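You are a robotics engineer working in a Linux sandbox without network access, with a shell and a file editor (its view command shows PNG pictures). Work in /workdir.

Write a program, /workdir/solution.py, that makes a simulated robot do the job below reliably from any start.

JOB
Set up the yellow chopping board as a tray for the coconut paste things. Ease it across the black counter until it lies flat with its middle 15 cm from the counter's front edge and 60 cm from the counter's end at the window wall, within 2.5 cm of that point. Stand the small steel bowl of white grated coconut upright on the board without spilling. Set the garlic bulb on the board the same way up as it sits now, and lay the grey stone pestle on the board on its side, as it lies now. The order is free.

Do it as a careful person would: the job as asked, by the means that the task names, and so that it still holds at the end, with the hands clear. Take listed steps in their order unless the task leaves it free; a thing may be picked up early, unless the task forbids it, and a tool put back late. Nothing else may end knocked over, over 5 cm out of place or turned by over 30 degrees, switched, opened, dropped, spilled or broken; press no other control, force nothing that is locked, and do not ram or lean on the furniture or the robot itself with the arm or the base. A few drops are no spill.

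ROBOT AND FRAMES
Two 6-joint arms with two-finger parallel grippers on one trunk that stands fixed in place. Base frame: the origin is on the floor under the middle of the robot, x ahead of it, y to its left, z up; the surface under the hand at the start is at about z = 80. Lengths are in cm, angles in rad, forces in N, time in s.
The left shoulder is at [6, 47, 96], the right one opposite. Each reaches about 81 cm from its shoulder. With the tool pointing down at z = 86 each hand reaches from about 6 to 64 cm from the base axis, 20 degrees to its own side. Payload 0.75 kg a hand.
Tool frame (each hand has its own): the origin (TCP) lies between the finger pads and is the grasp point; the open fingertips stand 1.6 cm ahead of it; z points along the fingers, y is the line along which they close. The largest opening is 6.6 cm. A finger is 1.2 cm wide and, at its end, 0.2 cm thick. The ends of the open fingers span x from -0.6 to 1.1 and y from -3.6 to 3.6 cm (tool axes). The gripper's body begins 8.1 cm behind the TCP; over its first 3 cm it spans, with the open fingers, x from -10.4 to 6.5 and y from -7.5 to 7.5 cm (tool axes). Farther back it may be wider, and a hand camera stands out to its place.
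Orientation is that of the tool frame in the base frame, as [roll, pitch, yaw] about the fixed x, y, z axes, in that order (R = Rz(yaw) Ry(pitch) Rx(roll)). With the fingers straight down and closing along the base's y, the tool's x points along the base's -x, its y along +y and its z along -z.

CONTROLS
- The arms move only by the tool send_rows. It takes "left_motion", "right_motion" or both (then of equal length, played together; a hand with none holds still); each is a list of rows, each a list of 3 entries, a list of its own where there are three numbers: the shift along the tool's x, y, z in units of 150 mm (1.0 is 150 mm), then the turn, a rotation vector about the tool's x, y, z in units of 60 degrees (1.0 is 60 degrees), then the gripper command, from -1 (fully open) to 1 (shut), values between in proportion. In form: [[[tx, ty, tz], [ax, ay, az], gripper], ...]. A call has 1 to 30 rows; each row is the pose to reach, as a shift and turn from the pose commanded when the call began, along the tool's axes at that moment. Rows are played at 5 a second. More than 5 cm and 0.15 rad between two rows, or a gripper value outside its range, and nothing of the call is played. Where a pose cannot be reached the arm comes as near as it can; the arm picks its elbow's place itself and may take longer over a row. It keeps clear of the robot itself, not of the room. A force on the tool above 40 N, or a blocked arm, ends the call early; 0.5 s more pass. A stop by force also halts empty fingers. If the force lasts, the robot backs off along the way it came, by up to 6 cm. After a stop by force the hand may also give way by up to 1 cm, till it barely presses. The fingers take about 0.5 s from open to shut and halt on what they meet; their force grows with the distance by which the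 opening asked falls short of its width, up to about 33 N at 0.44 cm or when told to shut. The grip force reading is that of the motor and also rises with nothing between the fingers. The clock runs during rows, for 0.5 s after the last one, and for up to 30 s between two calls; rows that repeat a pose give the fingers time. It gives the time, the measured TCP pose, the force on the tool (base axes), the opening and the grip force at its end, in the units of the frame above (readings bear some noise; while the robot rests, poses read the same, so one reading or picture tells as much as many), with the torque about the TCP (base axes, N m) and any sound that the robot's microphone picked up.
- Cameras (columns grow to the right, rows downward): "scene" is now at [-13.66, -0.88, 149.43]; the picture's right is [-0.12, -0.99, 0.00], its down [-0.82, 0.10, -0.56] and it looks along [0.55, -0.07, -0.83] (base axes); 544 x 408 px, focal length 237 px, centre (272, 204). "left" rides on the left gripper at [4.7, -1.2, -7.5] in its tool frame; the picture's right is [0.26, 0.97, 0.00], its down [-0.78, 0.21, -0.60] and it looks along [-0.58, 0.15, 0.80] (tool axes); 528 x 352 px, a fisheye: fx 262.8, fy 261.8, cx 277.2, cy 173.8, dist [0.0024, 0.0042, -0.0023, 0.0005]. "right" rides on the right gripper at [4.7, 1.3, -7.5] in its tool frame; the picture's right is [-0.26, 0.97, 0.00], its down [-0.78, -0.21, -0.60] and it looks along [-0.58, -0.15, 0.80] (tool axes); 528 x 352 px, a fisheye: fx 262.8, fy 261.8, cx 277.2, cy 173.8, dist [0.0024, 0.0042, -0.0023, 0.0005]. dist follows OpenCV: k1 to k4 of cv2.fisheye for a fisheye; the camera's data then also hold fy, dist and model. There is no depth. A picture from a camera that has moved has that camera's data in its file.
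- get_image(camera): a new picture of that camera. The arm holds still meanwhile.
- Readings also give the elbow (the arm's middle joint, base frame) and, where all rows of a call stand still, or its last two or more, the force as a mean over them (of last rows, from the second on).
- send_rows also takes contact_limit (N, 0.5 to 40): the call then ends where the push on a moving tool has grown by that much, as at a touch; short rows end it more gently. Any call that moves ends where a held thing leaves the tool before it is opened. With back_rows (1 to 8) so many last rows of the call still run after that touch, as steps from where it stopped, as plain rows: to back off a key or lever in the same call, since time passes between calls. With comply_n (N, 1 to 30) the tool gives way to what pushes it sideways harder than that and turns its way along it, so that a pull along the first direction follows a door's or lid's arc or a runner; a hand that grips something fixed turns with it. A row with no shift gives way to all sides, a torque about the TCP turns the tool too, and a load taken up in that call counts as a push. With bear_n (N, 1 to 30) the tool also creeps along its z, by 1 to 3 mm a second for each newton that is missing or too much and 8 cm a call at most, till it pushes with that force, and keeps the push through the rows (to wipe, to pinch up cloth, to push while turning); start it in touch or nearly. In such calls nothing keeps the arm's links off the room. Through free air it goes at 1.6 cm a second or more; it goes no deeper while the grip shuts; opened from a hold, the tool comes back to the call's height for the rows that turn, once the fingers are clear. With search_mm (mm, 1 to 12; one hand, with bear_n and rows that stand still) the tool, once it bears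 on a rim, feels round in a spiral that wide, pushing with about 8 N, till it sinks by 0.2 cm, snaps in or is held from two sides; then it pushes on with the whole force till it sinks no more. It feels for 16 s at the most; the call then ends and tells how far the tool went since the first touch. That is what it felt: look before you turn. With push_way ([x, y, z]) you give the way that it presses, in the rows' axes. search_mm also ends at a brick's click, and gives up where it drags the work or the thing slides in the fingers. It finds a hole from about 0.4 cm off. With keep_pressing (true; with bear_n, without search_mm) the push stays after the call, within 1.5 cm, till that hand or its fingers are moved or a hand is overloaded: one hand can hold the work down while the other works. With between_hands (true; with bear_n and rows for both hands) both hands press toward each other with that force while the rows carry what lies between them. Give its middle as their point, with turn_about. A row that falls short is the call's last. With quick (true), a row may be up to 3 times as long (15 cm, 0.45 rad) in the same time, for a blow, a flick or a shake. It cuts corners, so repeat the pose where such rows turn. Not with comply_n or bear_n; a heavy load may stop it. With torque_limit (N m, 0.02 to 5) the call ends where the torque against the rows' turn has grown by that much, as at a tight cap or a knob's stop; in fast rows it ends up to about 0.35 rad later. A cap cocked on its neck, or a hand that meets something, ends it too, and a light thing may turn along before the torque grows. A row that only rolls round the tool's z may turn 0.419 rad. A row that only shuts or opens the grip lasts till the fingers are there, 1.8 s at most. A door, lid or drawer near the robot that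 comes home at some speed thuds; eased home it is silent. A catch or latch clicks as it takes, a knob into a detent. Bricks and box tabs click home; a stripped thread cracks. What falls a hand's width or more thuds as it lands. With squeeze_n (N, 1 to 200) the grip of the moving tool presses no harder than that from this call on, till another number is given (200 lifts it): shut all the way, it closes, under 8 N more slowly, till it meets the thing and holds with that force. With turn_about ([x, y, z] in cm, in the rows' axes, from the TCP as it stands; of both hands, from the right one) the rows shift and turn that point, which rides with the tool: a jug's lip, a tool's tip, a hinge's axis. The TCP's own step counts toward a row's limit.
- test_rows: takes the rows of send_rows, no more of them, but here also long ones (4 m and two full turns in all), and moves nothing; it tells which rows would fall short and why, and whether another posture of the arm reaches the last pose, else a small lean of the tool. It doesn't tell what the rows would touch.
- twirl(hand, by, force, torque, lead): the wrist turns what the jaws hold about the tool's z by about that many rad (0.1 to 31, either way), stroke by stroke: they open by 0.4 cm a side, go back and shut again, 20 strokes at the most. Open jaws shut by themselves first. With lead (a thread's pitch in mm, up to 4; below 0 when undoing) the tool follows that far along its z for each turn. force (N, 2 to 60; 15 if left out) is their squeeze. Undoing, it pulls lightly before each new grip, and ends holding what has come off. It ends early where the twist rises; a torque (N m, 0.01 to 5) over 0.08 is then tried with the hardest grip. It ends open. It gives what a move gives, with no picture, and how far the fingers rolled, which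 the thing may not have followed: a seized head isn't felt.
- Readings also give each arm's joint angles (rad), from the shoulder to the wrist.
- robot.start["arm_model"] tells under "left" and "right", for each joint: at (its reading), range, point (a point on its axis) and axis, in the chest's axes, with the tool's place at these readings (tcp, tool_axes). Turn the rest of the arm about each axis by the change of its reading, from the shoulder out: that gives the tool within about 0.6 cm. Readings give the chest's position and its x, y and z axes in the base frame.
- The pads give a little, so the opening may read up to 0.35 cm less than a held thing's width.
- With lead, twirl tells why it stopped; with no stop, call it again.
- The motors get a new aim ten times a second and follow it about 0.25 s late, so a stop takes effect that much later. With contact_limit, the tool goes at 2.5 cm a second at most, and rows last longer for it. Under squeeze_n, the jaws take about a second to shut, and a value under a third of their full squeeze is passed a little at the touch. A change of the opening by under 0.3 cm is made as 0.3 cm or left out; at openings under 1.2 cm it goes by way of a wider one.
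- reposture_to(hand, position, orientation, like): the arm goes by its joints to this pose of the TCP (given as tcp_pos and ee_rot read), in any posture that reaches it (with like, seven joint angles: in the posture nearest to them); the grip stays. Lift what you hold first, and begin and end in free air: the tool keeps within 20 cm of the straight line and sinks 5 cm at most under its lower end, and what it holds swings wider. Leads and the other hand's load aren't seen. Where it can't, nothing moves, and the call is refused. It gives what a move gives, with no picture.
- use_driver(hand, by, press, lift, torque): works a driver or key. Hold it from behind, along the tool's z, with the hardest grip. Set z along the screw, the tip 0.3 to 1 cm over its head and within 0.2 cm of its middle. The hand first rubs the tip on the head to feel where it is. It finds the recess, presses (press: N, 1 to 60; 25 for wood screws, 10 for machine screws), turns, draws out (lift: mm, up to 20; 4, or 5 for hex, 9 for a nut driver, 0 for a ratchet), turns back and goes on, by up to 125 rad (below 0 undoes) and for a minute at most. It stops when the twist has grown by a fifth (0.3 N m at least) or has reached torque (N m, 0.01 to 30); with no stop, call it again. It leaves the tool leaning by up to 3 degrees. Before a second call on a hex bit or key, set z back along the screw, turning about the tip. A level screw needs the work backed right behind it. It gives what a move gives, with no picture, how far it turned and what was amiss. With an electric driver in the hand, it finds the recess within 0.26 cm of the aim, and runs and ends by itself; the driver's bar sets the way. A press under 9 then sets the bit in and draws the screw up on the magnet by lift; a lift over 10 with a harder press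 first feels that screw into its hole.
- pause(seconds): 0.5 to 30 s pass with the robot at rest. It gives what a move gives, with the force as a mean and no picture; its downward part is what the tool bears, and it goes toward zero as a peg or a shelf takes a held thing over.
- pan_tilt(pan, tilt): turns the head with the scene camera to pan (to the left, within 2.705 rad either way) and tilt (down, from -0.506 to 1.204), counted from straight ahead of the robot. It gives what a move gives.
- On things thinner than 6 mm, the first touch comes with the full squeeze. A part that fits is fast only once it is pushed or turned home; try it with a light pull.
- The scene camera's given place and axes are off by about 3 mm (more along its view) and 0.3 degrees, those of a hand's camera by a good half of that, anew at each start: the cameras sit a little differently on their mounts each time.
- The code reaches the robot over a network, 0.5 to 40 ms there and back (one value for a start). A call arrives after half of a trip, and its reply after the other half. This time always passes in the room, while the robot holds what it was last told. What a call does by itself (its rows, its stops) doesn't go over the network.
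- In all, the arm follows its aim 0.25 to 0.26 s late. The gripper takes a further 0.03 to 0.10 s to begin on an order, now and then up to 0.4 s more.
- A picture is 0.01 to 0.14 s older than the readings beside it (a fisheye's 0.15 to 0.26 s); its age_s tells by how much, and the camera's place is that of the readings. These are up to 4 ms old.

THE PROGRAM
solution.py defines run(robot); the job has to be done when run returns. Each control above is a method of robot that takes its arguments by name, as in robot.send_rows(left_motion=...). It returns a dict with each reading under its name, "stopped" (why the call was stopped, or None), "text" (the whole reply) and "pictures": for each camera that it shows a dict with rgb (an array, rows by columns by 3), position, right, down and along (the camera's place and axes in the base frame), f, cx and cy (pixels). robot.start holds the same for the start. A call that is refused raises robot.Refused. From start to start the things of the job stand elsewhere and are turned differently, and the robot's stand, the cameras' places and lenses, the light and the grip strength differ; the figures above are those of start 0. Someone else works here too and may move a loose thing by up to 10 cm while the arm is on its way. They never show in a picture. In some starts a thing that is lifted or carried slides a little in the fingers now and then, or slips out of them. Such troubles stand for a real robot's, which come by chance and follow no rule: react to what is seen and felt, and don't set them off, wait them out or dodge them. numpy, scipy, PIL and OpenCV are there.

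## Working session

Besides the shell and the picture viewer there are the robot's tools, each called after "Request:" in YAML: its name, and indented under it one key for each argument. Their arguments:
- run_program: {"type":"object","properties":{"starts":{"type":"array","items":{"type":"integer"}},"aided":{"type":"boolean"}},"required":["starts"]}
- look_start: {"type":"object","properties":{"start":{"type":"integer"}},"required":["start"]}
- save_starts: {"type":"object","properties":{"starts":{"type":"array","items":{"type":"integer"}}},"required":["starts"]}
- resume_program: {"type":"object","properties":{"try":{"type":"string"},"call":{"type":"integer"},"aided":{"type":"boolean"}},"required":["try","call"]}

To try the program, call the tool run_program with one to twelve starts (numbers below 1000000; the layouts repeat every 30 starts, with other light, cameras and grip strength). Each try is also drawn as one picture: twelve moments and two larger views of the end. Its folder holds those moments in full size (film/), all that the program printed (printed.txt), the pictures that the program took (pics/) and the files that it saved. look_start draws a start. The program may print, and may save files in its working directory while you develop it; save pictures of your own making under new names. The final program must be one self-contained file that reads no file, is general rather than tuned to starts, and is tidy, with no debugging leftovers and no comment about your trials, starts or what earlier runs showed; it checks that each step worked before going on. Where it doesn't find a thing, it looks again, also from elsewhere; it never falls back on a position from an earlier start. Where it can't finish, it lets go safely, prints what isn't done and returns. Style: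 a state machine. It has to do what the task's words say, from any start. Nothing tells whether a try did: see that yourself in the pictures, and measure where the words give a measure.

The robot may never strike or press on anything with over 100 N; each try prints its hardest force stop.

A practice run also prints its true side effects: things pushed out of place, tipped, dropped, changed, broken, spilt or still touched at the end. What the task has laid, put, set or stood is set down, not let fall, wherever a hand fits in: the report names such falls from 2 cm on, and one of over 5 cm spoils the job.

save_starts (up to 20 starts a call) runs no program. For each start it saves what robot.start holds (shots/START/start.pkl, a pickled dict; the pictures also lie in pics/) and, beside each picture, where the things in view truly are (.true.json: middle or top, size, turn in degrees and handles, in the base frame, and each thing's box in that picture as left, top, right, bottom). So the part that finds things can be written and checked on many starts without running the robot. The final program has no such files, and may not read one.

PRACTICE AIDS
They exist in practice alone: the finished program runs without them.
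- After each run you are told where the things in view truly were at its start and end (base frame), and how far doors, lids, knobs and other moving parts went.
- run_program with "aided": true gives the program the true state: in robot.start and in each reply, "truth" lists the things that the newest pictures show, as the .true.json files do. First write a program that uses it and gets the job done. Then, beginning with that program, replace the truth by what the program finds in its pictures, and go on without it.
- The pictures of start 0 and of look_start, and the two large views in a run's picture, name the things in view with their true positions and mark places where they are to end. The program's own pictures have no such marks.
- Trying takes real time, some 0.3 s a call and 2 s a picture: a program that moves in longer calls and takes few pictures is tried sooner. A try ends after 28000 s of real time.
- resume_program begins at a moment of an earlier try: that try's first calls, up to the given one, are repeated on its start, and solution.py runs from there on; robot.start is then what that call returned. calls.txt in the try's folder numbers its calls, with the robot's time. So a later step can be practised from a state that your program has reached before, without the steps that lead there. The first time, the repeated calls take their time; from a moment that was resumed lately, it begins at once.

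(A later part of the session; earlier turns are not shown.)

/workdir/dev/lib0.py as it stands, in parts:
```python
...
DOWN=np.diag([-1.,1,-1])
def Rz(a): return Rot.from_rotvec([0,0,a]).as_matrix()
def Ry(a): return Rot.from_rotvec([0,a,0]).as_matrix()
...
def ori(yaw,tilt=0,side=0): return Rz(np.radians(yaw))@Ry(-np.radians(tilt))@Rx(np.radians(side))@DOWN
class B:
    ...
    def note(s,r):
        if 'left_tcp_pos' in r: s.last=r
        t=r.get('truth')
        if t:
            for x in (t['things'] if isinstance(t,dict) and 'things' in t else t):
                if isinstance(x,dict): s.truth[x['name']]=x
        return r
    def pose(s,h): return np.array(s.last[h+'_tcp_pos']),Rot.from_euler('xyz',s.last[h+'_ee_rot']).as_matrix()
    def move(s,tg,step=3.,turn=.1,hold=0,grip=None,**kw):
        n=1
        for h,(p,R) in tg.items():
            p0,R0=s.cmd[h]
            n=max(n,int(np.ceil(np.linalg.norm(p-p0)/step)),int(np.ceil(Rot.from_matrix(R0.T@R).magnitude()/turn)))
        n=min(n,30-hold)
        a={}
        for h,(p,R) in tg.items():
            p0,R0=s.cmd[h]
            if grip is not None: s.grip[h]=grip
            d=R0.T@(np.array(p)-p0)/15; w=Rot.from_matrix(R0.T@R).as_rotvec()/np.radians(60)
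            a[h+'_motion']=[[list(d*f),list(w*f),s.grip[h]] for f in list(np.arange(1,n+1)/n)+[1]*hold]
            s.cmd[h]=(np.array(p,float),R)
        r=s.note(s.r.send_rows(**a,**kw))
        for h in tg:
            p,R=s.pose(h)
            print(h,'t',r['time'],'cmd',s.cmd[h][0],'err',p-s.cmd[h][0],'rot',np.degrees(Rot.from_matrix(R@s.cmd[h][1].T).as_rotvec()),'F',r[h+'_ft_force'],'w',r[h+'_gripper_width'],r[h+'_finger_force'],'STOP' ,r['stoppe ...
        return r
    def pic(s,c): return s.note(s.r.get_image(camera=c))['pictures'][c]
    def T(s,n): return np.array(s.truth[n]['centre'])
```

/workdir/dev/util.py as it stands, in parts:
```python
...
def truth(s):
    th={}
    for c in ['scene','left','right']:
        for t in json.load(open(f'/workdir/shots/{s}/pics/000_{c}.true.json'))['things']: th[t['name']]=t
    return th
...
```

View /workdir/dev/a.png

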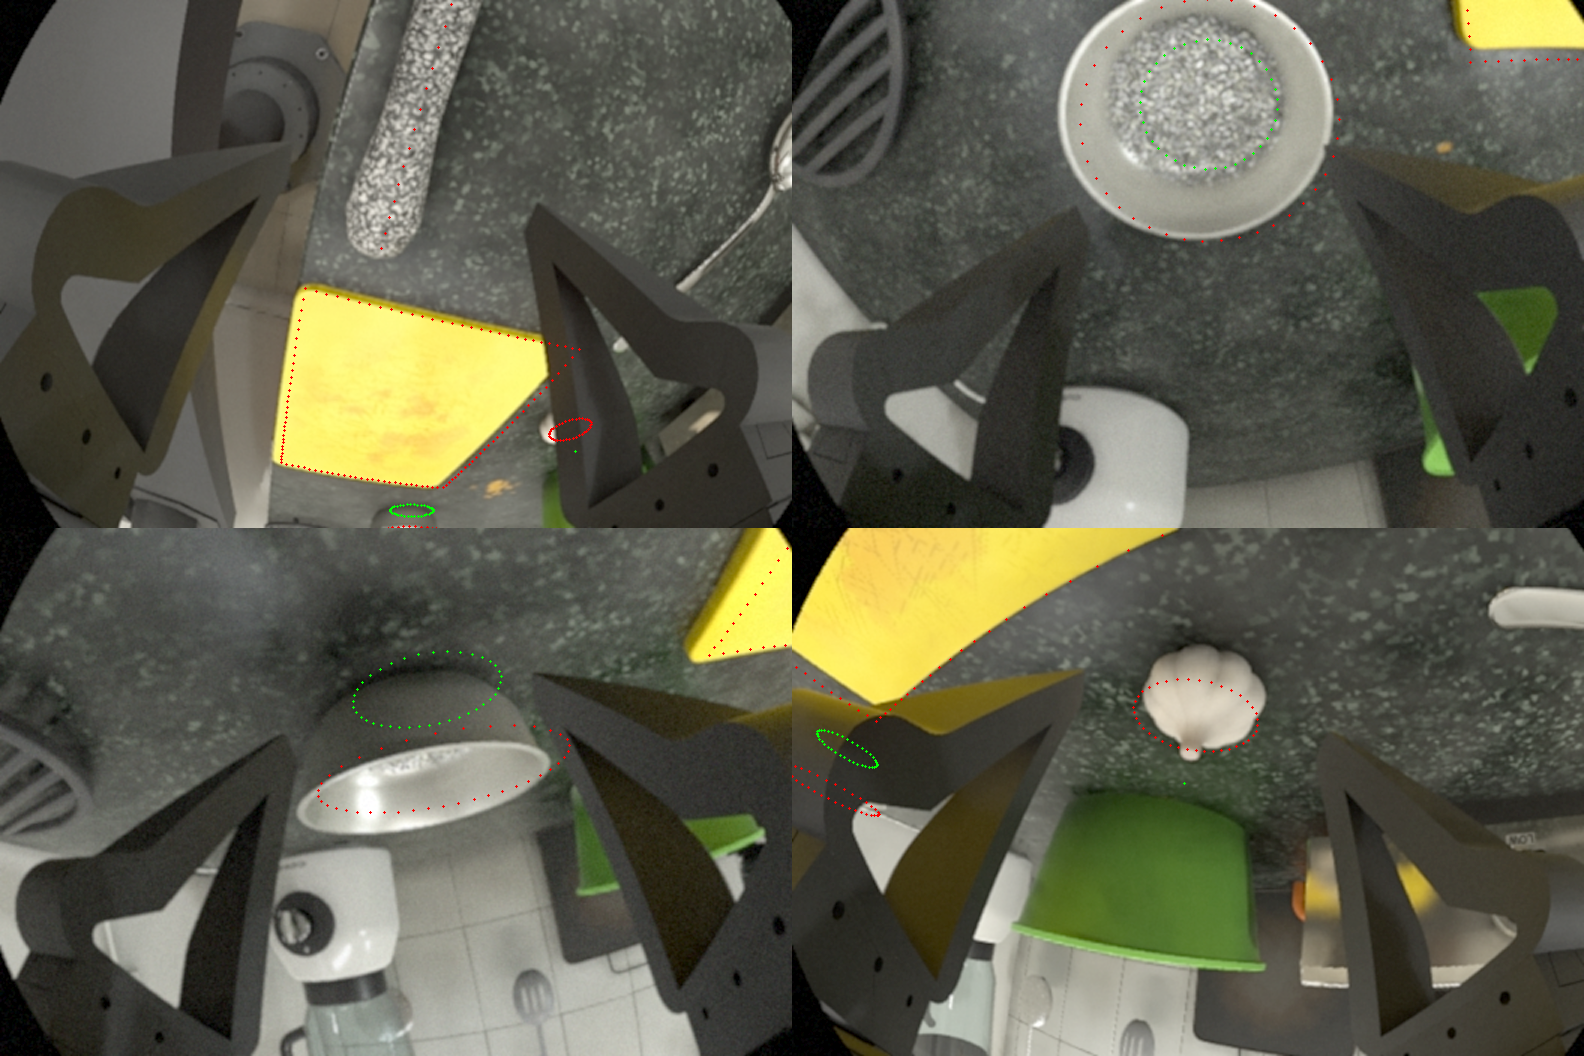

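```bash
cd /workdir; cat > dev/e2.py <<'E'
SH={'left':np.array([6,47,96.]),'right':np.array([6,-47,96.])}
def az(h,p): d=p-SH[h]; return np.degrees(np.arctan2(d[1],d[0]))
def run(robot):
    b=B(robot)
    PARK={'left':(np.array([32,47,102.]),ori(0)),'right':(np.array([32,-47,102.]),ori(0))}
    def show(*ns):
        b.pic('scene')
        for n in ns: t=b.truth[n]; print('   TRUE',n,t['centre'],t['yaw'],t['tilt'],t['foot_top_z'])
    def resync(h):
        p,R=b.pose(h); c,Rc=b.cmd[h]; b.cmd[h]=(np.array([c[0],c[1],p[2]]),Rc)
    b.move(PARK); robot.pan_tilt(pan=0,tilt=0.9)
    BD='yellow chopping board'; show(BD)
    bd=b.T(BD); goal=np.array(b.truth['counter front strip']['top'])+[2,-45,0]
    h='right'; R=ori(az(h,bd),15)
    b.move({h:(np.r_[bd[:2],92],R)},grip=1)
    b.move({h:(np.r_[bd[:2],84.5],R)},step=1.5)
    b.move({h:(np.r_[bd[:2],80],R)},step=.4,contact_limit=4); resync(h)
    z=b.cmd[h][0][2]
    b.move({h:(np.r_[bd[:2],z-1.2],R)},step=.4,hold=2)
    show(BD)
    mid=(goal+bd)/2
    b.move({h:(np.r_[mid[:2],z-1.2],R)},step=.6,hold=2)
    show(BD)
    b.move({h:(np.r_[goal[:2],z-1.2],R)},step=.6,hold=2)
    show(BD)
    b.move({h:(np.r_[goal[:2],92],R)},step=1.5)
    show(BD)
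    # garlic
    G='garlic bulb'; g=b.T(G); h='left'; R=ori(az(h,g),35)
    b.move({'right':PARK['right']},grip=0)
    b.move({h:(g-8*R[:,2],R)})
    b.pic(h)
    b.move({h:(g+[0,0,-.2],R)},step=1,hold=2)
    b.pic(h)
    b.move({h:b.cmd[h]},grip=1,squeeze_n=12,hold=5)
    b.pic(h); show(G)
    b.move({h:(g+[0,0,3],R)},step=.7)
    b.pic(h); show(G)
    s=np.r_[goal[:2]+[5,2],g[2]]; R=ori(az(h,s),35)
    b.move({h:(s+[0,0,3],R)},step=1.5)
    b.move({h:(s+[0,0,-1],R)},step=.3,contact_limit=3); resync(h)
    show(G)
    b.move({h:b.cmd[h]},grip=-1,hold=3)
    show(G)
    b.move({h:(b.cmd[h][0]-8*R[:,2],R)},step=1.5)
    # pestle
    P='pestle'; show(P); p=b.T(P); hd=np.array(b.truth[P]['handles'][0]); ax=(p-hd)*[1,1,0]; ax/=np.linalg.norm(ax)
    yaw=np.degrees(np.arctan2(ax[1],ax[0])); a=az(h,p); yaw=(yaw-a+90)%180-90+a
    c=p+1.0*ax; R=ori(yaw,10)
    b.move({h:(c-9*R[:,2],R)})
    b.pic(h)
    b.move({h:(c+[0,0,0.2],R)},step=1,hold=2)
    b.pic(h)
    b.move({h:b.cmd[h]},grip=1,squeeze_n=200,hold=5)
    b.pic(h); show(P)
    b.move({h:(c+[0,0,4],R)},step=.7)
    b.pic(h); show(P)
    s=np.r_[goal[:2]+[-1,9.5],c[2]]; R=ori(-10,10)
    b.move({h:(s+[0,0,4],R)},step=1.5,turn=.08)
    show(P)
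    b.move({h:(s+[0,0,-1],R)},step=.3,contact_limit=3); resync(h)
    show(P)
    b.move({h:b.cmd[h]},grip=-1,hold=3)
    show(P)
    b.move({h:(b.cmd[h][0]-8*R[:,2],R)},step=1.5)
    b.move({h:PARK[h]}); show(P)
    # bowl
    W='coconut bowl'; w=b.T(W); h='right'
    def pinch(c):
        a=az(h,c); u=np.array([np.cos(np.radians(a)),np.sin(np.radians(a)),0])
        R=Rz(np.radians(a))@Ry(-np.radians(18))@Rz(np.radians(-90))@DOWN
        return c+[0,0,2.1]-5.35*u+0.5*R[:,2],R
    c,R=pinch(w)
    b.move({h:(c-8*R[:,2],R)},grip=-.2)
    b.pic(h)
    b.move({h:(c,R)},step=1,hold=2)
    b.pic(h); show(W)
    b.move({h:b.cmd[h]},grip=1,squeeze_n=20,hold=5)
    b.pic(h); show(W)
    b.move({h:(c+[0,0,3.5],R)},step=.7)
    b.pic(h); show(W)
    c,R=pinch(np.r_[goal[:2]+[-1,-7.5],w[2]])
    b.move({h:(c+[0,0,3.5],R)},step=1.5,turn=.08)
    show(W)
    b.move({h:(c+[0,0,-1],R)},step=.3,contact_limit=3); resync(h)
    show(W)
    b.move({h:b.cmd[h]},grip=-.2,hold=3)
    show(W)
    b.move({h:(b.cmd[h][0]-8*R[:,2],R)},step=1.5)
    b.move({h:PARK[h]}); show(W,P,G,BD)
E
sed -i "s/'STOP' ,r\['stopped'\])/'STOP' ,str(r['stopped'])[:60])/" dev/lib0.py
cat dev/lib0.py dev/e2.py > solution.py
```

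```text
(no output)
```

Request:
run_program:
  starts: [0]
  aided: true

```text
start 0: the program ran to its end; ended at 83 s after 71 calls; force stops 0; side effects: coconut bowl was let fall 3 cm into its place; picture: runs/004_start0/film.png
truly, at the start (base frame, cm): yellow chopping board middle [35.7, 1.6, 80.4], turned 0.0 degrees; counter front strip top [38.0, 40.0, 80.0], turned -90.0 degrees; coconut bowl middle [46.5, -27.9, 82.1], turned 18.0 degrees; garlic bulb middle [52.7, 5.8, 82.1], turned -44.0 degrees; pestle middle [28.6, 29.4, 81.9], turned -87.0 degrees; serving spoon middle [52.6, 30.0, 81.1], turned 86.0 degrees; right burner knob middle [65.7, 20.6, 86.8], turned to 0.0 degrees (shut 0.0, open 180.0); green plastic basin middle [69.1, -7.5, 85.6], turned -90.0 degrees; small steel bowl middle [72.1, 43.4, 93.3], turned -90.0 degrees; trivet middle [33.6, -49.0, 80.9], turned -90.0 degrees; potato middle [71.3, -4.5, 82.5], turned -70.0 degrees; black cooking pot middle [82.4, 19.3, 100.2], turned -20.0 degrees
truly, at the end (base frame, cm): yellow chopping board middle [35.7, 1.6, 80.4], turned 0.0 degrees; counter front strip top [38.0, 40.0, 80.0], turned -90.0 degrees; coconut bowl middle [38.7, -11.3, 83.0], turned 51.0 degrees; garlic bulb middle [45.0, -2.8, 83.0], turned -51.0 degrees; pestle middle [37.7, 4.9, 82.8], turned -8.0 degrees; trivet middle [33.6, -49.0, 80.9], turned -90.0 degrees; blender plug middle [55.0, -63.8, 96.0], turned -180.0 degrees; serving spoon middle [52.6, 30.0, 81.1], turned 86.0 degrees; blender speed dial middle [65.7, -46.0, 88.5], turned to 0.0 degrees (shut 0.0, open 120.0); left burner knob middle [65.7, 55.0, 86.8], turned to 0.0 degrees (shut 0.0, open 180.0); blender cord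 middle [64.6, -58.7, 82.4]; grocery cupboard drawer middle [54.3, -40.0, 67.8], slid to 0.0 (shut 0.0, open 59.5); small steel bowl middle [72.1, 43.4, 93.3], turned -90.0 degrees; wooden spatula middle [72.4, 53.9, 99.5], turned 39.0 degrees; blender jug middle [75.0, -48.5, 105.3], turned -90.0 degrees
truly, parts that move: right burner knob turns from 0 (shut) to 180 (open) degrees: 0 at the start, 0 to 0 on the way, 0 at the end; blender speed dial turns from 0 (shut) to 120 (open) degrees: 0 at the start, 0 to 0 on the way, 0 at the end; left burner knob turns from 0 (shut) to 180 (open) degrees: 0 at the start, 0 to 0 on the way, 0 at the end; grocery cupboard drawer slides from 0 (shut) to 595 (open) mm: 0 at the start, 0 to 0 on the way, 0 at the end
cmd [39.   4.5 80.9] err [-0.03  0.21  5.21] rot [0.42 0.54 0.05] F [-6.6, 11.0, -3.9] w 2.96 32.8 STOP stopped in row 3 (left hand): the force on the tool changed 
   TRUE pestle [37.8, 4.8, 84.7] -9.0 2 [82.5, 86.8]
left t 58.0 cmd [39.    4.5  86.11] err [-0.04  0.25 -0.04] rot [ 0.58  0.51 -0.04] F [-3.2, 6.7, -1.7] w 6.55 0.1 STOP None
   TRUE pestle [37.7, 4.9, 82.8] -8.0 0 [80.9, 84.8]
left t 59.7 cmd [37.63  4.74 93.99] err [ 0.14  0.22 -1.62] rot [2.03 1.25 0.4 ] F [0.9, 0.3, -8.4] w 6.55 0.1 STOP None
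left t 63.2 cmd [ 32.  47. 102.] err [ 0.17 -0.01  0.09] rot [-0.66  1.2   0.04] F [6.7, -1.3, -3.9] w 6.55 0.1 STOP None
   TRUE pestle [37.7, 4.9, 82.8] -8.0 0 [80.9, 84.8]
right t 66.2 cmd [ 39.56 -31.17  91.33] err [-0.31 -0.07  0.56] rot [1.1  0.75 0.38] F [-5.0, -3.3, 3.9] w 4.02 0.1 STOP None
right t 68.7 cmd [ 41.8  -30.12  83.72] err [-0.35  0.05  0.38] rot [0.72 0.88 0.15] F [-6.0, -3.6, 5.7] w 4.02 0.3 STOP None
   TRUE coconut bowl [46.5, -27.9, 82.1] 18.0 0 [80.0, 84.2]
right t 71.7 cmd [ 41.8  -30.12  83.72] err [-0.31  0.19  0.32] rot [ 0.85  0.75 -0.02] F [-0.2, 0.2, 3.9] w 0.35 18.7 STOP None
   TRUE coconut bowl [46.3, -26.7, 83.1] 30.0 12 [79.7, 86.4]
right t 73.2 cmd [ 41.8  -30.12  87.22] err [-0.83 -0.07 -1.23] rot [-0.01  2.57  0.05] F [0.5, 0.1, -12.6] w 0.35 19.5 STOP None
   TRUE coconut bowl [45.7, -27.0, 84.8] 31.0 10 [81.6, 88.0]
right t 76.0 cmd [ 35.41 -16.25  87.22] err [-0.27 -0.34  0.45] rot [ 0.4   0.88 -0.08] F [-9.1, -9.4, -1.4] w 0.35 18.4 STOP None
   TRUE coconut bowl [38.5, -11.7, 86.6] 51.0 12 [83.2, 90.0]
right t 77.2 cmd [ 35.41 -16.25  82.72] err [-0.34 -0.29  4.51] rot [0.15 1.12 0.04] F [-1.7, -2.5, -2.3] w 0.35 18.6 STOP stopped in row 3 (right hand): the force on the tool changed
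   TRUE coconut bowl [38.4, -11.6, 86.1] 51.0 11 [82.8, 89.4]
right t 79.2 cmd [ 35.41 -16.25  87.23] err [-0.35 -0.29 -0.02] rot [0.15 1.12 0.04] F [6.1, 5.2, 1.5] w 3.94 0.1 STOP None
   TRUE coconut bowl [38.7, -11.3, 83.0] 51.0 0 [80.9, 85.1]
right t 80.9 cmd [ 33.7  -18.04  94.84] err [-0.4  -0.26 -1.01] rot [-0.67  2.08 -0.18] F [2.2, 0.6, -9.8] w 3.94 0.0 STOP None
right t 83.4 cmd [ 32. -47. 102.] err [-0.07  0.25 -0.71] rot [1.35 1.89 0.24] F [2.5, 0.8, -9.2] w 3.94 0.0 STOP None
   TRUE coconut bowl [38.7, -11.3, 83.0] 51.0 0 [80.9, 85.1]
   TRUE pestle [37.7, 4.9, 82.8] -8.0 0 [80.9, 84.8]
   TRUE garlic bulb [45.0, -2.8, 83.0] -51.0 0 [80.9, 85.0]
   TRUE yellow chopping board [35.7, 1.6, 80.4] 0.0 0 [80.0, 80.9]
```

```bash
cd /workdir; head -52 runs/004_start0/printed.txt | cut -c1-190 | sed 's/STOP None//'
```

```text
left t 3.1 cmd [ 32.  47. 102.] err [ 0.12 -0.12 -0.37] rot [-0.72  0.4   0.09] F [13.1, -0.3, 2.3] w 6.59 0.1 
right t 3.1 cmd [ 32. -47. 102.] err [-0.02  0.02 -0.38] rot [0.61 0.8  0.09] F [13.3, 1.5, 4.7] w 6.59 0.3 
   TRUE yellow chopping board [35.7, 1.6, 80.4] 0.0 0 [80.0, 80.9]
right t 8.4 cmd [35.7  1.6 92. ] err [-0.06 -0.03  0.43] rot [ 0.31 -0.29 -0.41] F [-11.0, -19.6, -2.8] w 0.0 25.4 
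right t 9.9 cmd [35.7  1.6 84.5] err [-0.01  0.15  0.98] rot [ 0.45 -0.38 -0.12] F [1.1, 3.3, 6.9] w 0.0 25.6 
right t 10.9 cmd [35.7  1.6 80. ] err [-0.08  0.01  4.99] rot [-0.23  0.04 -0.  ] F [-2.5, -3.6, -1.9] w 0.0 25.5 STOP stopped in row 2 (right hand): the force on the tool changed
right t 12.6 cmd [35.7   1.6  83.79] err [0.06 0.06 1.1 ] rot [ 0.31 -0.29  0.11] F [1.9, 5.2, 5.0] w 0.0 26.0 
   TRUE yellow chopping board [35.7, 1.6, 80.4] 0.0 0 [80.0, 80.9]
right t 14.9 cmd [37.85 -1.7  83.79] err [-0.26 -0.15 -1.12] rot [-1.56  1.05  0.16] F [13.2, 19.3, -4.7] w 0.0 25.9 
   TRUE yellow chopping board [35.7, 1.6, 80.4] 0.0 0 [80.0, 80.9]
right t 17.3 cmd [40.   -5.   83.79] err [-0.23 -0.17 -1.09] rot [-1.44  1.24  0.1 ] F [13.4, 16.9, -5.4] w 0.0 26.2 
   TRUE yellow chopping board [35.7, 1.6, 80.4] 0.0 0 [80.0, 80.9]
right t 19.0 cmd [40. -5. 92.] err [-0.24 -0.18 -1.46] rot [-1.39  1.54  0.17] F [0.6, 0.8, -9.2] w 0.0 25.5 
   TRUE yellow chopping board [35.7, 1.6, 80.4] 0.0 0 [80.0, 80.9]
right t 22.6 cmd [ 32. -47. 102.] err [ 0.05  0.12 -0.26] rot [1.12 0.92 0.37] F [7.1, 0.2, -5.3] w 3.31 0.1 
left t 26.2 cmd [49.26  8.84 88.65] err [-0.12  0.25 -0.27] rot [0.15 0.93 0.36] F [-11.1, 10.2, 3.3] w 6.59 0.1 
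left t 28.9 cmd [52.7  5.8 81.9] err [-0.14  0.07  0.05] rot [0.02 0.43 0.06] F [-14.5, 12.7, 6.7] w 6.59 0.1 
left t 32.3 cmd [52.7  5.8 81.9] err [-0.22 -0.22  0.04] rot [0.1  0.36 0.02] F [-7.0, 5.3, 5.3] w 4.33 9.4 
   TRUE garlic bulb [52.4, 5.4, 82.1] -41.0 1 [80.0, 84.1]
left t 33.8 cmd [52.7  5.8 85.1] err [-0.6   0.32 -3.08] rot [ 1.61  2.31 -0.02] F [-1.0, 0.2, -9.7] w 4.33 9.8 
   TRUE garlic bulb [52.0, 6.0, 82.2] -41.0 1 [80.0, 84.3]
left t 36.0 cmd [45.  -3.  85.1] err [ 0.12  0.26 -0.54] rot [0.29 0.45 0.33] F [-10.9, 14.7, 1.0] w 4.33 10.1 
left t 37.2 cmd [45.  -3.  81.1] err [0.04 0.31 3.38] rot [0.55 0.77 0.15] F [-6.7, 9.1, -1.4] w 4.33 9.8 STOP stopped in row 3 (left hand): the force on the tool changed 
   TRUE garlic bulb [44.9, -2.8, 84.5] -52.0 1 [82.4, 86.6]
left t 39.1 cmd [45.   -3.   84.48] err [0.02 0.29 0.01] rot [0.46 0.88 0.17] F [-1.1, -0.1, -0.1] w 6.59 0.1 
   TRUE garlic bulb [45.0, -2.8, 83.0] -51.0 0 [80.9, 85.0]
left t 40.9 cmd [42.18  0.62 91.03] err [ 0.28  0.05 -1.03] rot [1.43 1.14 0.2 ] F [13.0, -14.9, -4.7] w 6.59 0.0 
   TRUE pestle [28.6, 29.4, 81.9] -87.0 0 [80.0, 83.9]
left t 43.6 cmd [28.58 29.96 90.76] err [ 0.16 -0.22  0.5 ] rot [-0.23  0.87  0.12] F [10.4, -6.8, -3.9] w 6.59 0.0 
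left t 46.3 cmd [28.63 28.4  82.1 ] err [ 0.28 -0.22  1.2 ] rot [-0.71 -0.11  0.18] F [2.0, 0.1, 7.7] w 6.59 0.1 
left t 48.5 cmd [28.63 28.4  82.1 ] err [ 0.16 -0.26  1.11] rot [-0.59 -0.22  0.2 ] F [-3.5, 0.8, 6.7] w 2.96 32.9 
   TRUE pestle [28.7, 29.4, 81.9] -87.0 1 [80.0, 83.9]
left t 50.2 cmd [28.63 28.4  85.9 ] err [-0.46  0.22 -0.15] rot [ 0.77  1.7  -0.12] F [0.4, -0.3, -15.2] w 2.96 32.5 
   TRUE pestle [28.0, 29.9, 84.5] -87.0 2 [82.4, 86.5]
left t 54.4 cmd [39.   4.5 85.9] err [-0.04  0.26  0.52] rot [ 0.29  0.45 -0.2 ] F [-11.4, 17.0, -3.4] w 2.96 33.0 
   TRUE pestle [37.7, 4.8, 85.0] -9.0 2 [82.8, 87.2]
left t 55.6 cmd [39.   4.5 80.9] err [-0.03  0.21  5.21] rot [0.42 0.54 0.05] F [-6.6, 11.0, -3.9] w 2.96 32.8 STOP stopped in row 3 (left hand): the force on the tool changed 
   TRUE pestle [37.8, 4.8, 84.7] -9.0 2 [82.5, 86.8]
left t 58.0 cmd [39.    4.5  86.11] err [-0.04  0.25 -0.04] rot [ 0.58  0.51 -0.04] F [-3.2, 6.7, -1.7] w 6.55 0.1 
   TRUE pestle [37.7, 4.9, 82.8] -8.0 0 [80.9, 84.8]
left t 59.7 cmd [37.63  4.74 93.99] err [ 0.14  0.22 -1.62] rot [2.03 1.25 0.4 ] F [0.9, 0.3, -8.4] w 6.55 0.1 
left t 63.2 cmd [ 32.  47. 102.] err [ 0.17 -0.01  0.09] rot [-0.66  1.2   0.04] F [6.7, -1.3, -3.9] w 6.55 0.1 
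   TRUE pestle [37.7, 4.9, 82.8] -8.0 0 [80.9, 84.8]
right t 66.2 cmd [ 39.56 -31.17  91.33] err [-0.31 -0.07  0.56] rot [1.1  0.75 0.38] F [-5.0, -3.3, 3.9] w 4.02 0.1 
right t 68.7 cmd [ 41.8  -30.12  83.72] err [-0.35  0.05  0.38] rot [0.72 0.88 0.15] F [-6.0, -3.6, 5.7] w 4.02 0.3 
   TRUE coconut bowl [46.5, -27.9, 82.1] 18.0 0 [80.0, 84.2]
right t 71.7 cmd [ 41.8  -30.12  83.72] err [-0.31  0.19  0.32] rot [ 0.85  0.75 -0.02] F [-0.2, 0.2, 3.9] w 0.35 18.7 
   TRUE coconut bowl [46.3, -26.7, 83.1] 30.0 12 [79.7, 86.4]
right t 73.2 cmd [ 41.8  -30.12  87.22] err [-0.83 -0.07 -1.23] rot [-0.01  2.57  0.05] F [0.5, 0.1, -12.6] w 0.35 19.5 
   TRUE coconut bowl [45.7, -27.0, 84.8] 31.0 10 [81.6, 88.0]
right t 76.0 cmd [ 35.41 -16.25  87.22] err [-0.27 -0.34  0.45] rot [ 0.4   0.88 -0.08] F [-9.1, -9.4, -1.4] w 0.35 18.4 
   TRUE coconut bowl [38.5, -11.7, 86.6] 51.0 12 [83.2, 90.0]
```

```bash
cd /workdir; cat > dev/kin0.py <<'E'
SH={'left':np.array([6,47,96.]),'right':np.array([6,-47,96.])}
L1,L2,LW,OFF=30.594,30.0,19.97,0.1974
def az(h,p): d=p-SH[h]; return np.degrees(np.arctan2(d[1],d[0]))
def ik(h,p,R):
    w=p-LW*R[:,2]-SH[h]; a=np.arctan2(w[1],w[0]); r=np.hypot(w[0],w[1]); d=np.linalg.norm(w)
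    el=np.arctan2(r,w[2])
    up=el-np.arccos(np.clip((L1**2+d*d-L2**2)/(2*L1*d),-1,1))
    fo=el+np.arccos(np.clip((L2**2+d*d-L1**2)/(2*L2*d),-1,1))
    M=(Rz(a)@Ry(fo)).T@R
    q6=np.arccos(np.clip(M[2,2],-1,1)); q5=np.arctan2(M[1,2],M[0,2])
    q7=np.arctan2(M[2,1],-M[2,0])
    if abs(q5)>np.pi/2+.6:
        q5-=np.pi*np.sign(q5); q6=-q6; q7-=np.pi*np.sign(q7)
    return np.array([a,up-OFF,fo-up+OFF,q5,q6,q7])
def meas(h,r):
    q=np.array(r[h+'_joint angles'])[[0,1,3,4,5,6]]
    return q*([-1,1,1,-1,1,-1] if h=='left' else 1)
E
cat > dev/e3.py <<'E'
def run(robot):
    b=B(robot); log=[]
    def rep(h,p,R):
        r=b.note(robot.reposture_to(hand=h,position=list(map(float,p)),orientation=list(Rot.from_matrix(R).as_euler('xyz'))))
        b.cmd[h]=(np.array(p,float),R); print('REP',r['time'],r[h+'_tcp_pos'],r[h+'_ee_rot'],r['stopped'])
    def mv(h,p,R,**kw):
        r=b.move({h:(np.array(p,float),R)},**kw)
        log.append((h,b.cmd[h],{k:v for k,v in r.items() if k not in('pictures','truth')},kw))
        return r
    rep('left',[32,47,102],ori(0)); rep('right',[32,-47,102],ori(0))
    for h,sg in (('left',1),('right',-1)):
        for p,t in (([36,sg*28,94],0),([44,sg*2,94],15),([50,sg*-3,94],35)):
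            p=np.array(p,float); a=az(h,p); R=ori(a,t); u=Rz(np.radians(a))[:,0]; v=Rz(np.radians(a))[:,1]; z=np.array([0,0,1.])
            mv(h,p,R)
            for d in [-z,-z,-z,-z,z,z,z,z,z,z,-z,-z,-z,u*.5,u*.5,u*.5,-u*.5,-u*.5,-u*.5,v*.3,v*.3,v*.3,-v*.3,-v*.3,-v*.3,-v*.3]:
                p=p+d; mv(h,p,R,step=.5)
        mv(h,[32,sg*47,102],ori(0))
    pickle.dump(log,open('log.pkl','wb'))
    h='right'; bd=b.T('yellow chopping board'); R=ori(az(h,bd),15)
    mv(h,np.r_[bd[:2],92],R,grip=1); mv(h,np.r_[bd[:2],84.5],R,step=1.5)
    for k in range(2):
        r=mv(h,*b.cmd[h],hold=10,bear_n=4,push_way=list(R.T@[0,0,-1.])); print([l for l in r['text'].split('\n') if not l.startswith('left_')])
    r=mv(h,b.cmd[h][0]+[2,-3,0],R,step=.6,bear_n=6,push_way=list(R.T@[0,0,-1.])); b.pic('scene'); print('TRUE',b.truth['yellow chopping board'])
    r=mv(h,b.cmd[h][0]+[2,-3,0],R,step=.6,bear_n=6,push_way=list(R.T@[0,0,-1.])); b.pic('scene'); print('TRUE',b.truth['yellow chopping board'])
    r=mv(h,*b.cmd[h],hold=3)
    r=mv(h,b.cmd[h][0]+[0,0,10],R); b.pic('scene'); print('TRUE',b.truth['yellow chopping board'])
E
cat dev/lib0.py dev/kin0.py dev/e3.py > solution.py; echo "print('.'*1500)" >> solution.py; sed -i 's/^print(.\..\*1500)$//' solution.py
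```

```text
(no output)
```

Request:
run_program:
  starts: [0]
  aided: true

```text
start 0: the program ran to its end; ended at 175 s after 177 calls; force stops 0; side effects: none; picture: runs/005_start0/film.png
truly, at the start (base frame, cm): yellow chopping board middle [35.7, 1.6, 80.4], turned 0.0 degrees; counter front strip top [38.0, 40.0, 80.0], turned -90.0 degrees; coconut bowl middle [46.5, -27.9, 82.1], turned 18.0 degrees; garlic bulb middle [52.7, 5.8, 82.1], turned -44.0 degrees; pestle middle [28.6, 29.4, 81.9], turned -87.0 degrees; serving spoon middle [52.6, 30.0, 81.1], turned 86.0 degrees; right burner knob middle [65.7, 20.6, 86.8], turned to 0.0 degrees (shut 0.0, open 180.0); green plastic basin middle [69.1, -7.5, 85.6], turned -90.0 degrees; small steel bowl middle [72.1, 43.4, 93.3], turned -90.0 degrees; trivet middle [33.6, -49.0, 80.9], turned -90.0 degrees; potato middle [71.3, -4.5, 82.5], turned -70.0 degrees; black cooking pot middle [82.4, 19.3, 100.2], turned -20.0 degrees
truly, at the end (base frame, cm): yellow chopping board middle [39.1, -4.0, 80.4], turned 3.0 degrees; counter front strip top [38.0, 40.0, 80.0], turned -90.0 degrees; coconut bowl middle [46.5, -27.9, 82.1], turned 18.0 degrees; garlic bulb middle [52.7, 5.8, 82.1], turned -44.0 degrees; pestle middle [28.6, 29.4, 81.9], turned -87.0 degrees; green plastic basin middle [69.1, -7.5, 85.6], turned -90.0 degrees; serving spoon middle [52.6, 30.0, 81.1], turned 86.0 degrees; potato middle [71.3, -4.5, 82.5], turned -70.0 degrees; right burner knob middle [65.7, 20.6, 86.8], turned to 0.0 degrees (shut 0.0, open 180.0); left burner knob middle [65.7, 55.0, 86.8], turned to 0.0 degrees (shut 0.0, open 180.0); small steel bowl middle [72.1, 43.4, 93.3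], turned -90.0 degrees; wooden spatula middle [72.4, 53.9, 99.5], turned 39.0 degrees; grocery cupboard drawer middle [54.3, -40.0, 67.8], slid to 0.0 (shut 0.0, open 59.5)
truly, parts that move: right burner knob turns from 0 (shut) to 180 (open) degrees: 0 at the start, 0 to 0 on the way, 0 at the end; left burner knob turns from 0 (shut) to 180 (open) degrees: 0 at the start, 0 to 0 on the way, 0 at the end; blender speed dial turns from 0 (shut) to 120 (open) degrees: 0 at the start, 0 to 0 on the way, 0 at the end; grocery cupboard drawer slides from 0 (shut) to 595 (open) mm: 0 at the start, 0 to 0 on the way, 0 at the end
ight t 162.7 cmd [35.7  1.6 84.5] err [-0.02 -0.12 -0.18] rot [-0.41  0.29  0.03] F [2.4, 2.7, 5.6] w 0.0 26.1 STOP None
right t 165.4 cmd [35.7  1.6 84.5] err [-0.03 -0.03 -1.84] rot [-0.04  0.13  0.16] F [-0.2, -2.7, 9.7] w 0.0 25.7 STOP None
['time: 165.4', 'right_tcp_pos: [35.67, 1.57, 82.66]', 'right_ee_rot: [3.14, 0.26, -2.117]', 'right_ft_force: [-0.2, -2.7, 9.7]', 'right_mean force: [1.75, 1.88, 8.58]', 'right_torque: [-0.03, 0.0, 0.0]', 'right_gripper_width: 0.0', 'right_finger_force: 25.7', 'right_joint angles: [1.021, 0.731, 0.0, 1.264, 0.002, 0.887, -0.005]', 'right_elbow: [18.8, -26.11, 114.3]', "right joints allow a turn about the tool's z of: [2.967, -2.967]", 'chest position: [-0.03, -0.01, 96.0]', 'chest axes: [[1.0, 0.0, 0.0002], [0.0, 1.0, 0.0001], [-0.0002, -0.0001, 1.0]]', 'head pan, tilt: [-0.124, 0.979]']
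right t 168.1 cmd [35.7  1.6 84.5] err [-0.03 -0.03 -1.84] rot [-0.04  0.13  0.16] F [-0.3, -3.2, 9.5] w 0.0 25.3 STOP None
['time: 168.1', 'right_tcp_pos: [35.67, 1.57, 82.66]', 'right_ee_rot: [3.14, 0.26, -2.117]', 'right_ft_force: [-0.3, -3.2, 9.5]', 'right_mean force: [-0.3, -1.59, 9.43]', 'right_torque: [-0.12, 0.08, -0.01]', 'right_gripper_width: 0.0', 'right_finger_force: 25.3', 'right_joint angles: [1.021, 0.731, 0.0, 1.265, 0.002, 0.887, -0.005]', 'right_elbow: [18.8, -26.11, 114.3]', "right joints allow a turn about the tool's z of: [2.967, -2.967]", 'chest position: [-0.03, -0.01, 96.0]', 'chest axes: [[1.0, 0.0, 0.0001], [0.0, 1.0, 0.0001], [-0.0001, -0.0001, 1.0]]', 'head pan, tilt: [-0.124, 0.979]']
right t 170.1 cmd [37.7 -1.4 84.5] err [-0.63  1.07 -1.85] rot [ 1.16 -0.21  0.65] F [7.1, 19.8, 10.2] w 0.0 25.9 STOP None
TRUE {'name': 'yellow chopping board', 'centre': [37.1, -0.2, 80.4], 'size': [21.0, 30.0, 0.9], 'yaw': 3.0, 'tilt': 0, 'foot_top_z': [80.0, 80.9]}
right t 172.0 cmd [39.7 -4.4 84.5] err [-0.83  1.32 -1.87] rot [ 1.19 -0.16  0.9 ] F [8.0, 19.2, 11.5] w 0.0 25.9 STOP None
TRUE {'name': 'yellow chopping board', 'centre': [39.0, -2.9, 80.4], 'size': [21.0, 30.0, 0.9], 'yaw': 3.0, 'tilt': 0, 'foot_top_z': [80.0, 80.9]}
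right t 173.3 cmd [39.7 -4.4 84.5] err [-0.83  1.32 -1.87] rot [ 1.34 -0.13  0.93] F [5.7, 18.8, 11.1] w 0.0 26.2 STOP None
right t 174.7 cmd [39.7 -4.4 94.5] err [-0.51 -0.35 -5.54] rot [-2.27  2.2   0.42] F [-1.3, 0.3, -9.0] w 0.0 25.6 STOP None
TRUE {'name': 'yellow chopping board', 'centre': [39.1, -4.0, 80.4], 'size': [21.0, 30.0, 0.9], 'yaw': 3.0, 'tilt': 0, 'foot_top_z': [80.0, 80.9]}
```

```bash
cd /workdir; grep REP runs/005_start0/printed.txt; ls runs/005_start0; cat > dev/an3.py <<'E'
exec(open('dev/lib0.py').read()); exec(open('dev/kin0.py').read())
log=pickle.load(open('runs/005_start0/log.pkl','rb'))
prev=None
np.set_printoptions(precision=1,suppress=True,linewidth=200,formatter={'float':lambda x:f'{x:6.1f}'})
for i,(h,(p,R),r,kw) in enumerate(log):
    qc=ik(h,p,R); q=meas(h,r)
    if (h=='left' and i>=27) :
        print(i,'dqc',1000*(qc-prev)[[0,1,2,4]],'e',1000*(q-qc),'ez %.2f'%(r[h+'_tcp_pos'][2]-p[2]),'Fz',r[h+'_ft_force'][2])
    prev=qc
E
python3 dev/an3.py
```

```text
REP 1.6 [32.16, 46.94, 101.4] [3.142, -0.026, 3.138] None
REP 3.3 [32.11, -46.94, 101.4] [-3.14, -0.031, -3.141] None
calls.txt
film
film.png
log.pkl
pics
printed.txt
solution.py
27 dqc [-296.5  618.4 -983.1  102.9] e [   2.5    1.4   20.0    0.0   -1.2   -2.0] ez -0.69 Fz -3.9
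28 dqc [   0.0    3.8   26.6  -30.4] e [   0.5    7.6   -1.7    0.0    8.2   -2.0] ez -0.44 Fz 5.9
29 dqc [   0.0    5.1   24.4  -29.5] e [   0.5    9.5   -7.0    0.0   11.7   -0.0] ez -0.36 Fz 6.7
30 dqc [   0.0    6.3   22.3  -28.6] e [   0.5   12.3   -8.3   -2.0   10.3   -0.0] ez -0.48 Fz 5.1
31 dqc [   0.0    7.4   20.4  -27.8] e [   0.5    9.9   -4.7   -2.0   10.1   -0.0] ez -0.39 Fz 5.1
32 dqc [   0.0   -7.4  -20.4   27.8] e [   0.5   17.3    5.7   -2.0    1.3   -0.0] ez -1.14 Fz -2.3
33 dqc [   0.0   -6.3  -22.3   28.6] e [   0.5   23.5    9.0    0.0    0.7   -0.0] ez -1.62 Fz -3.6
34 dqc [   0.0   -5.1  -24.4   29.5] e [   0.5   28.6    5.3    0.0    1.2   -2.0] ez -1.83 Fz -3.6
35 dqc [   0.0   -3.8  -26.6   30.4] e [   0.5   32.4    6.0    0.0    1.8   -2.0] ez -2.05 Fz -5.3
36 dqc [   0.0   -2.4  -29.1   31.5] e [   0.5   34.8    9.0    0.0    0.4   -2.0] ez -2.28 Fz -6.2
37 dqc [   0.0   -0.9  -31.8   32.7] e [   0.5   35.7    5.8    0.0    2.7   -2.0] ez -2.25 Fz -6.5
38 dqc [   0.0    0.9   31.8  -32.7] e [   0.5   34.8   -7.0    0.0   12.4   -2.0] ez -1.81 Fz 4.8
39 dqc [   0.0    2.4   29.1  -31.5] e [   0.5   30.4   -8.0    0.0   12.8   -2.0] ez -1.58 Fz 3.9
40 dqc [   0.0    3.8   26.6  -30.4] e [   0.5   26.6   -3.7    0.0   11.2   -0.0] ez -1.51 Fz 3.4
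41 dqc [   0.0   23.9  -43.2   19.3] e [   0.5    9.7    6.5    0.0    4.0   -2.0] ez -0.75 Fz -4.3
42 dqc [   0.0   25.2  -45.8   20.6] e [   0.5   10.6    5.3    0.0    3.3   -2.0] ez -0.83 Fz -3.9
43 dqc [  -0.0   26.7  -49.0   22.3] e [   0.5    8.9    9.3    0.0    2.1   -2.0] ez -0.81 Fz -3.1
44 dqc [   0.0  -26.7   49.0  -22.3] e [   0.5   37.6  -12.7    0.0   13.3   -0.0] ez -1.83 Fz 4.2
45 dqc [   0.0  -25.2   45.8  -20.6] e [   0.5   55.7   -7.5    0.0   11.0   -0.0] ez -3.10 Fz -0.8
46 dqc [   0.0  -23.9   43.2  -19.3] e [   0.5   56.6   -5.7    0.0    9.2   -0.0] ez -3.12 Fz 0.3
47 dqc [   5.6    0.0   -0.1    0.0] e [  -2.0   54.6   -5.6    1.5    9.2   -2.9] ez -3.12 Fz 1.1
48 dqc [   5.6    0.1   -0.2    0.1] e [  -1.6   54.5   -3.4    1.1    8.1   -2.9] ez -3.11 Fz -0.2
49 dqc [   5.6    0.2   -0.4    0.2] e [  -0.2   54.3   -1.0    1.6    7.9   -1.8] ez -3.12 Fz -0.4
50 dqc [  -5.6   -0.2    0.4   -0.2] e [   3.4   52.5   -1.4    0.1    8.1    4.1] ez -3.10 Fz -3.5
51 dqc [  -5.6   -0.1    0.2   -0.1] e [   2.0   52.6   -1.6   -1.5    8.2    3.1] ez -3.07 Fz -2.8
52 dqc [  -5.6   -0.0    0.1   -0.0] e [   3.5   52.6   -1.7   -3.0    8.2    5.0] ez -3.06 Fz -3.0
53 dqc [  -5.6    0.0   -0.1    0.0] e [   2.1   51.6   -1.6   -3.5    8.2    3.9] ez -2.99 Fz -1.1
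54 dqc [  26.0   78.0  -77.6 -349.5] e [  -2.9    9.5    6.1   -0.0   16.7    2.0] ez -1.09 Fz -1.6
55 dqc [   0.0    5.5   23.3  -28.8] e [  -2.9   13.0  -12.2   -2.0   16.5    2.0] ez -0.51 Fz 6.3
56 dqc [   0.0    6.8   21.1  -27.9] e [  -2.9   10.2   -5.3   -2.0   12.4    3.0] ez -0.51 Fz 6.0
57 dqc [   0.0    7.9   19.0  -26.9] e [  -2.9    7.3    0.7   -2.0   10.3    3.0] ez -0.53 Fz 4.6
58 dqc [   0.0    9.0   17.1  -26.1] e [  -0.9   10.3   -6.4   -2.0   13.4    3.0] ez -0.52 Fz 5.2
59 dqc [   0.0   -9.0  -17.1   26.1] e [  -0.9   19.3    8.7   -2.0    4.3    3.0] ez -1.67 Fz -2.5
60 dqc [   0.0   -7.9  -19.0   26.9] e [  -0.9   27.2   10.7   -2.0    2.4    3.0] ez -2.24 Fz -4.6
61 dqc [   0.0   -6.8  -21.1   27.9] e [  -0.9   34.0   14.8   -0.0    0.5    3.0] ez -2.81 Fz -5.5
62 dqc [   0.0   -5.5  -23.3   28.8] e [  -0.9   39.5   13.1   -0.0   -0.3    2.0] ez -3.17 Fz -6.5
63 dqc [   0.0   -4.2  -25.7   29.9] e [  -0.9   43.7   10.8   -0.0   -0.2    2.0] ez -3.31 Fz -6.5
64 dqc [   0.0   -2.7  -28.4   31.1] e [  -0.9   46.4   11.2   -0.0   -0.3    2.0] ez -3.50 Fz -7.2
65 dqc [   0.0    2.7   28.4  -31.1] e [  -0.9   41.7   -8.2   -0.0   14.8    2.0] ez -2.61 Fz 1.9
66 dqc [   0.0    4.2   25.7  -29.9] e [  -0.9   37.5   -9.9   -0.0   13.7    2.0] ez -2.24 Fz 3.1
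67 dqc [   0.0    5.5   23.3  -28.8] e [  -0.9   32.0   -6.2   -0.0   10.5    3.0] ez -1.98 Fz 3.2
68 dqc [   0.0   25.4  -47.2   21.8] e [  -0.9   10.6   11.0   -0.0    1.7    2.0] ez -1.11 Fz -2.0
69 dqc [   0.0   27.1  -50.7   23.6] e [  -0.9   12.5    5.7    0.0    4.1    2.0] ez -1.13 Fz -2.9
70 dqc [   0.0   29.3  -55.1   25.9] e [  -0.9   11.2    8.8    0.0    2.2    2.0] ez -1.15 Fz -3.1
71 dqc [   0.0  -29.3   55.1  -25.9] e [  -0.9   42.5  -10.3    0.0   14.1    2.0] ez -2.55 Fz 1.6
72 dqc [  -0.0  -27.1   50.7  -23.6] e [  -0.9   57.6   -3.0   -0.0    9.7    2.0] ez -3.80 Fz -1.2
73 dqc [   0.0  -25.4   47.2  -21.8] e [  -0.9   57.0   -3.2   -0.0    9.5    3.0] ez -3.72 Fz -1.7
74 dqc [   5.4    0.0   -0.1    0.0] e [  -2.3   55.0    0.8    2.2    9.5   -2.3] ez -3.74 Fz -3.9
75 dqc [   5.4    0.1   -0.2    0.1] e [  -2.7   54.8    1.1    3.4    9.3   -2.6] ez -3.69 Fz -2.6
76 dqc [   5.4    0.2   -0.4    0.2] e [  -1.2   54.6    1.4    2.6    9.1   -0.8] ez -3.67 Fz -3.8
77 dqc [  -5.4   -0.2    0.4   -0.2] e [   2.3   52.8    1.1   -3.6    7.3    4.4] ez -3.64 Fz -3.8
78 dqc [  -5.4   -0.1    0.2   -0.1] e [   2.7   53.0    0.8   -2.8    7.5    6.7] ez -3.62 Fz -4.1
79 dqc [  -5.4   -0.0    0.1   -0.0] e [   3.1   53.0    0.8   -3.0    7.5    5.0] ez -3.57 Fz -5.4
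80 dqc [  -5.4    0.0   -0.1    0.0] e [   2.6   52.0    0.8   -2.2    7.5    5.3] ez -3.53 Fz -5.4
81 dqc [ 854.6 -1098.9 1121.7  588.0] e [ -10.0   29.8   -2.9   -2.0   -6.5   -9.0] ez -0.69 Fz 2.2
```

```bash
cd /workdir; cat >> dev/kin0.py <<'E'
def fk(h,q,jac=False):
    A=Rz(q[0]); U=A@Ry(q[1]+OFF); F=A@Ry(q[1]+q[2]); F5=F@Rz(q[3]); R=F5@Ry(q[4])@Rz(q[5])
    e=SH[h]+L1*U[:,2]; w=e+L2*F[:,2]; p=w+LW*R[:,2]
    if not jac: return p,R
    ax=[A[:,2],A[:,1],A[:,1],F[:,2],F5[:,1],R[:,2]]; pt=[SH[h],SH[h],e,w,w,w]
    return np.array([np.r_[np.cross(a,p-o)/100,a] for a,o in zip(ax,pt)]).T,(e,w,p)
E
cat > dev/an3.py <<'E'
exec(open('dev/lib0.py').read()); exec(open('dev/kin0.py').read())
import matplotlib; matplotlib.use('Agg'); import matplotlib.pyplot as plt
log=pickle.load(open('runs/005_start0/log.pkl','rb'))
E=[];T=[];D=[]
for i,(h,(p,R),r,kw) in enumerate(log):
    qc=ik(h,p,R); q=meas(h,r); J,_=fk(h,q,True)
    D.append(fk(h,q)[0]-r[h+'_tcp_pos'])
    E.append(q-qc); T.append(J.T@np.r_[r[h+'_ft_force'],r[h+'_torque']])
E=np.array(E);T=np.array(T); print(np.abs(D).max(0),np.std(D,0))
f,ax=plt.subplots(2,3,figsize=(13,7))
for j in range(6): ax.flat[j].scatter(E[:,j]*1000,T[:,j],c=np.arange(len(E)),s=9,cmap='jet')
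plt.savefig('dev/a.png',dpi=80)
E
python3 dev/an3.py
```

```text
Traceback (most recent call last):
  File "/workdir/dev/an3.py", line 2, in <module>
    import matplotlib; matplotlib.use('Agg'); import matplotlib.pyplot as plt
    ^^^^^^^^^^^^^^^^^
ModuleNotFoundError: No module named 'matplotlib'
```

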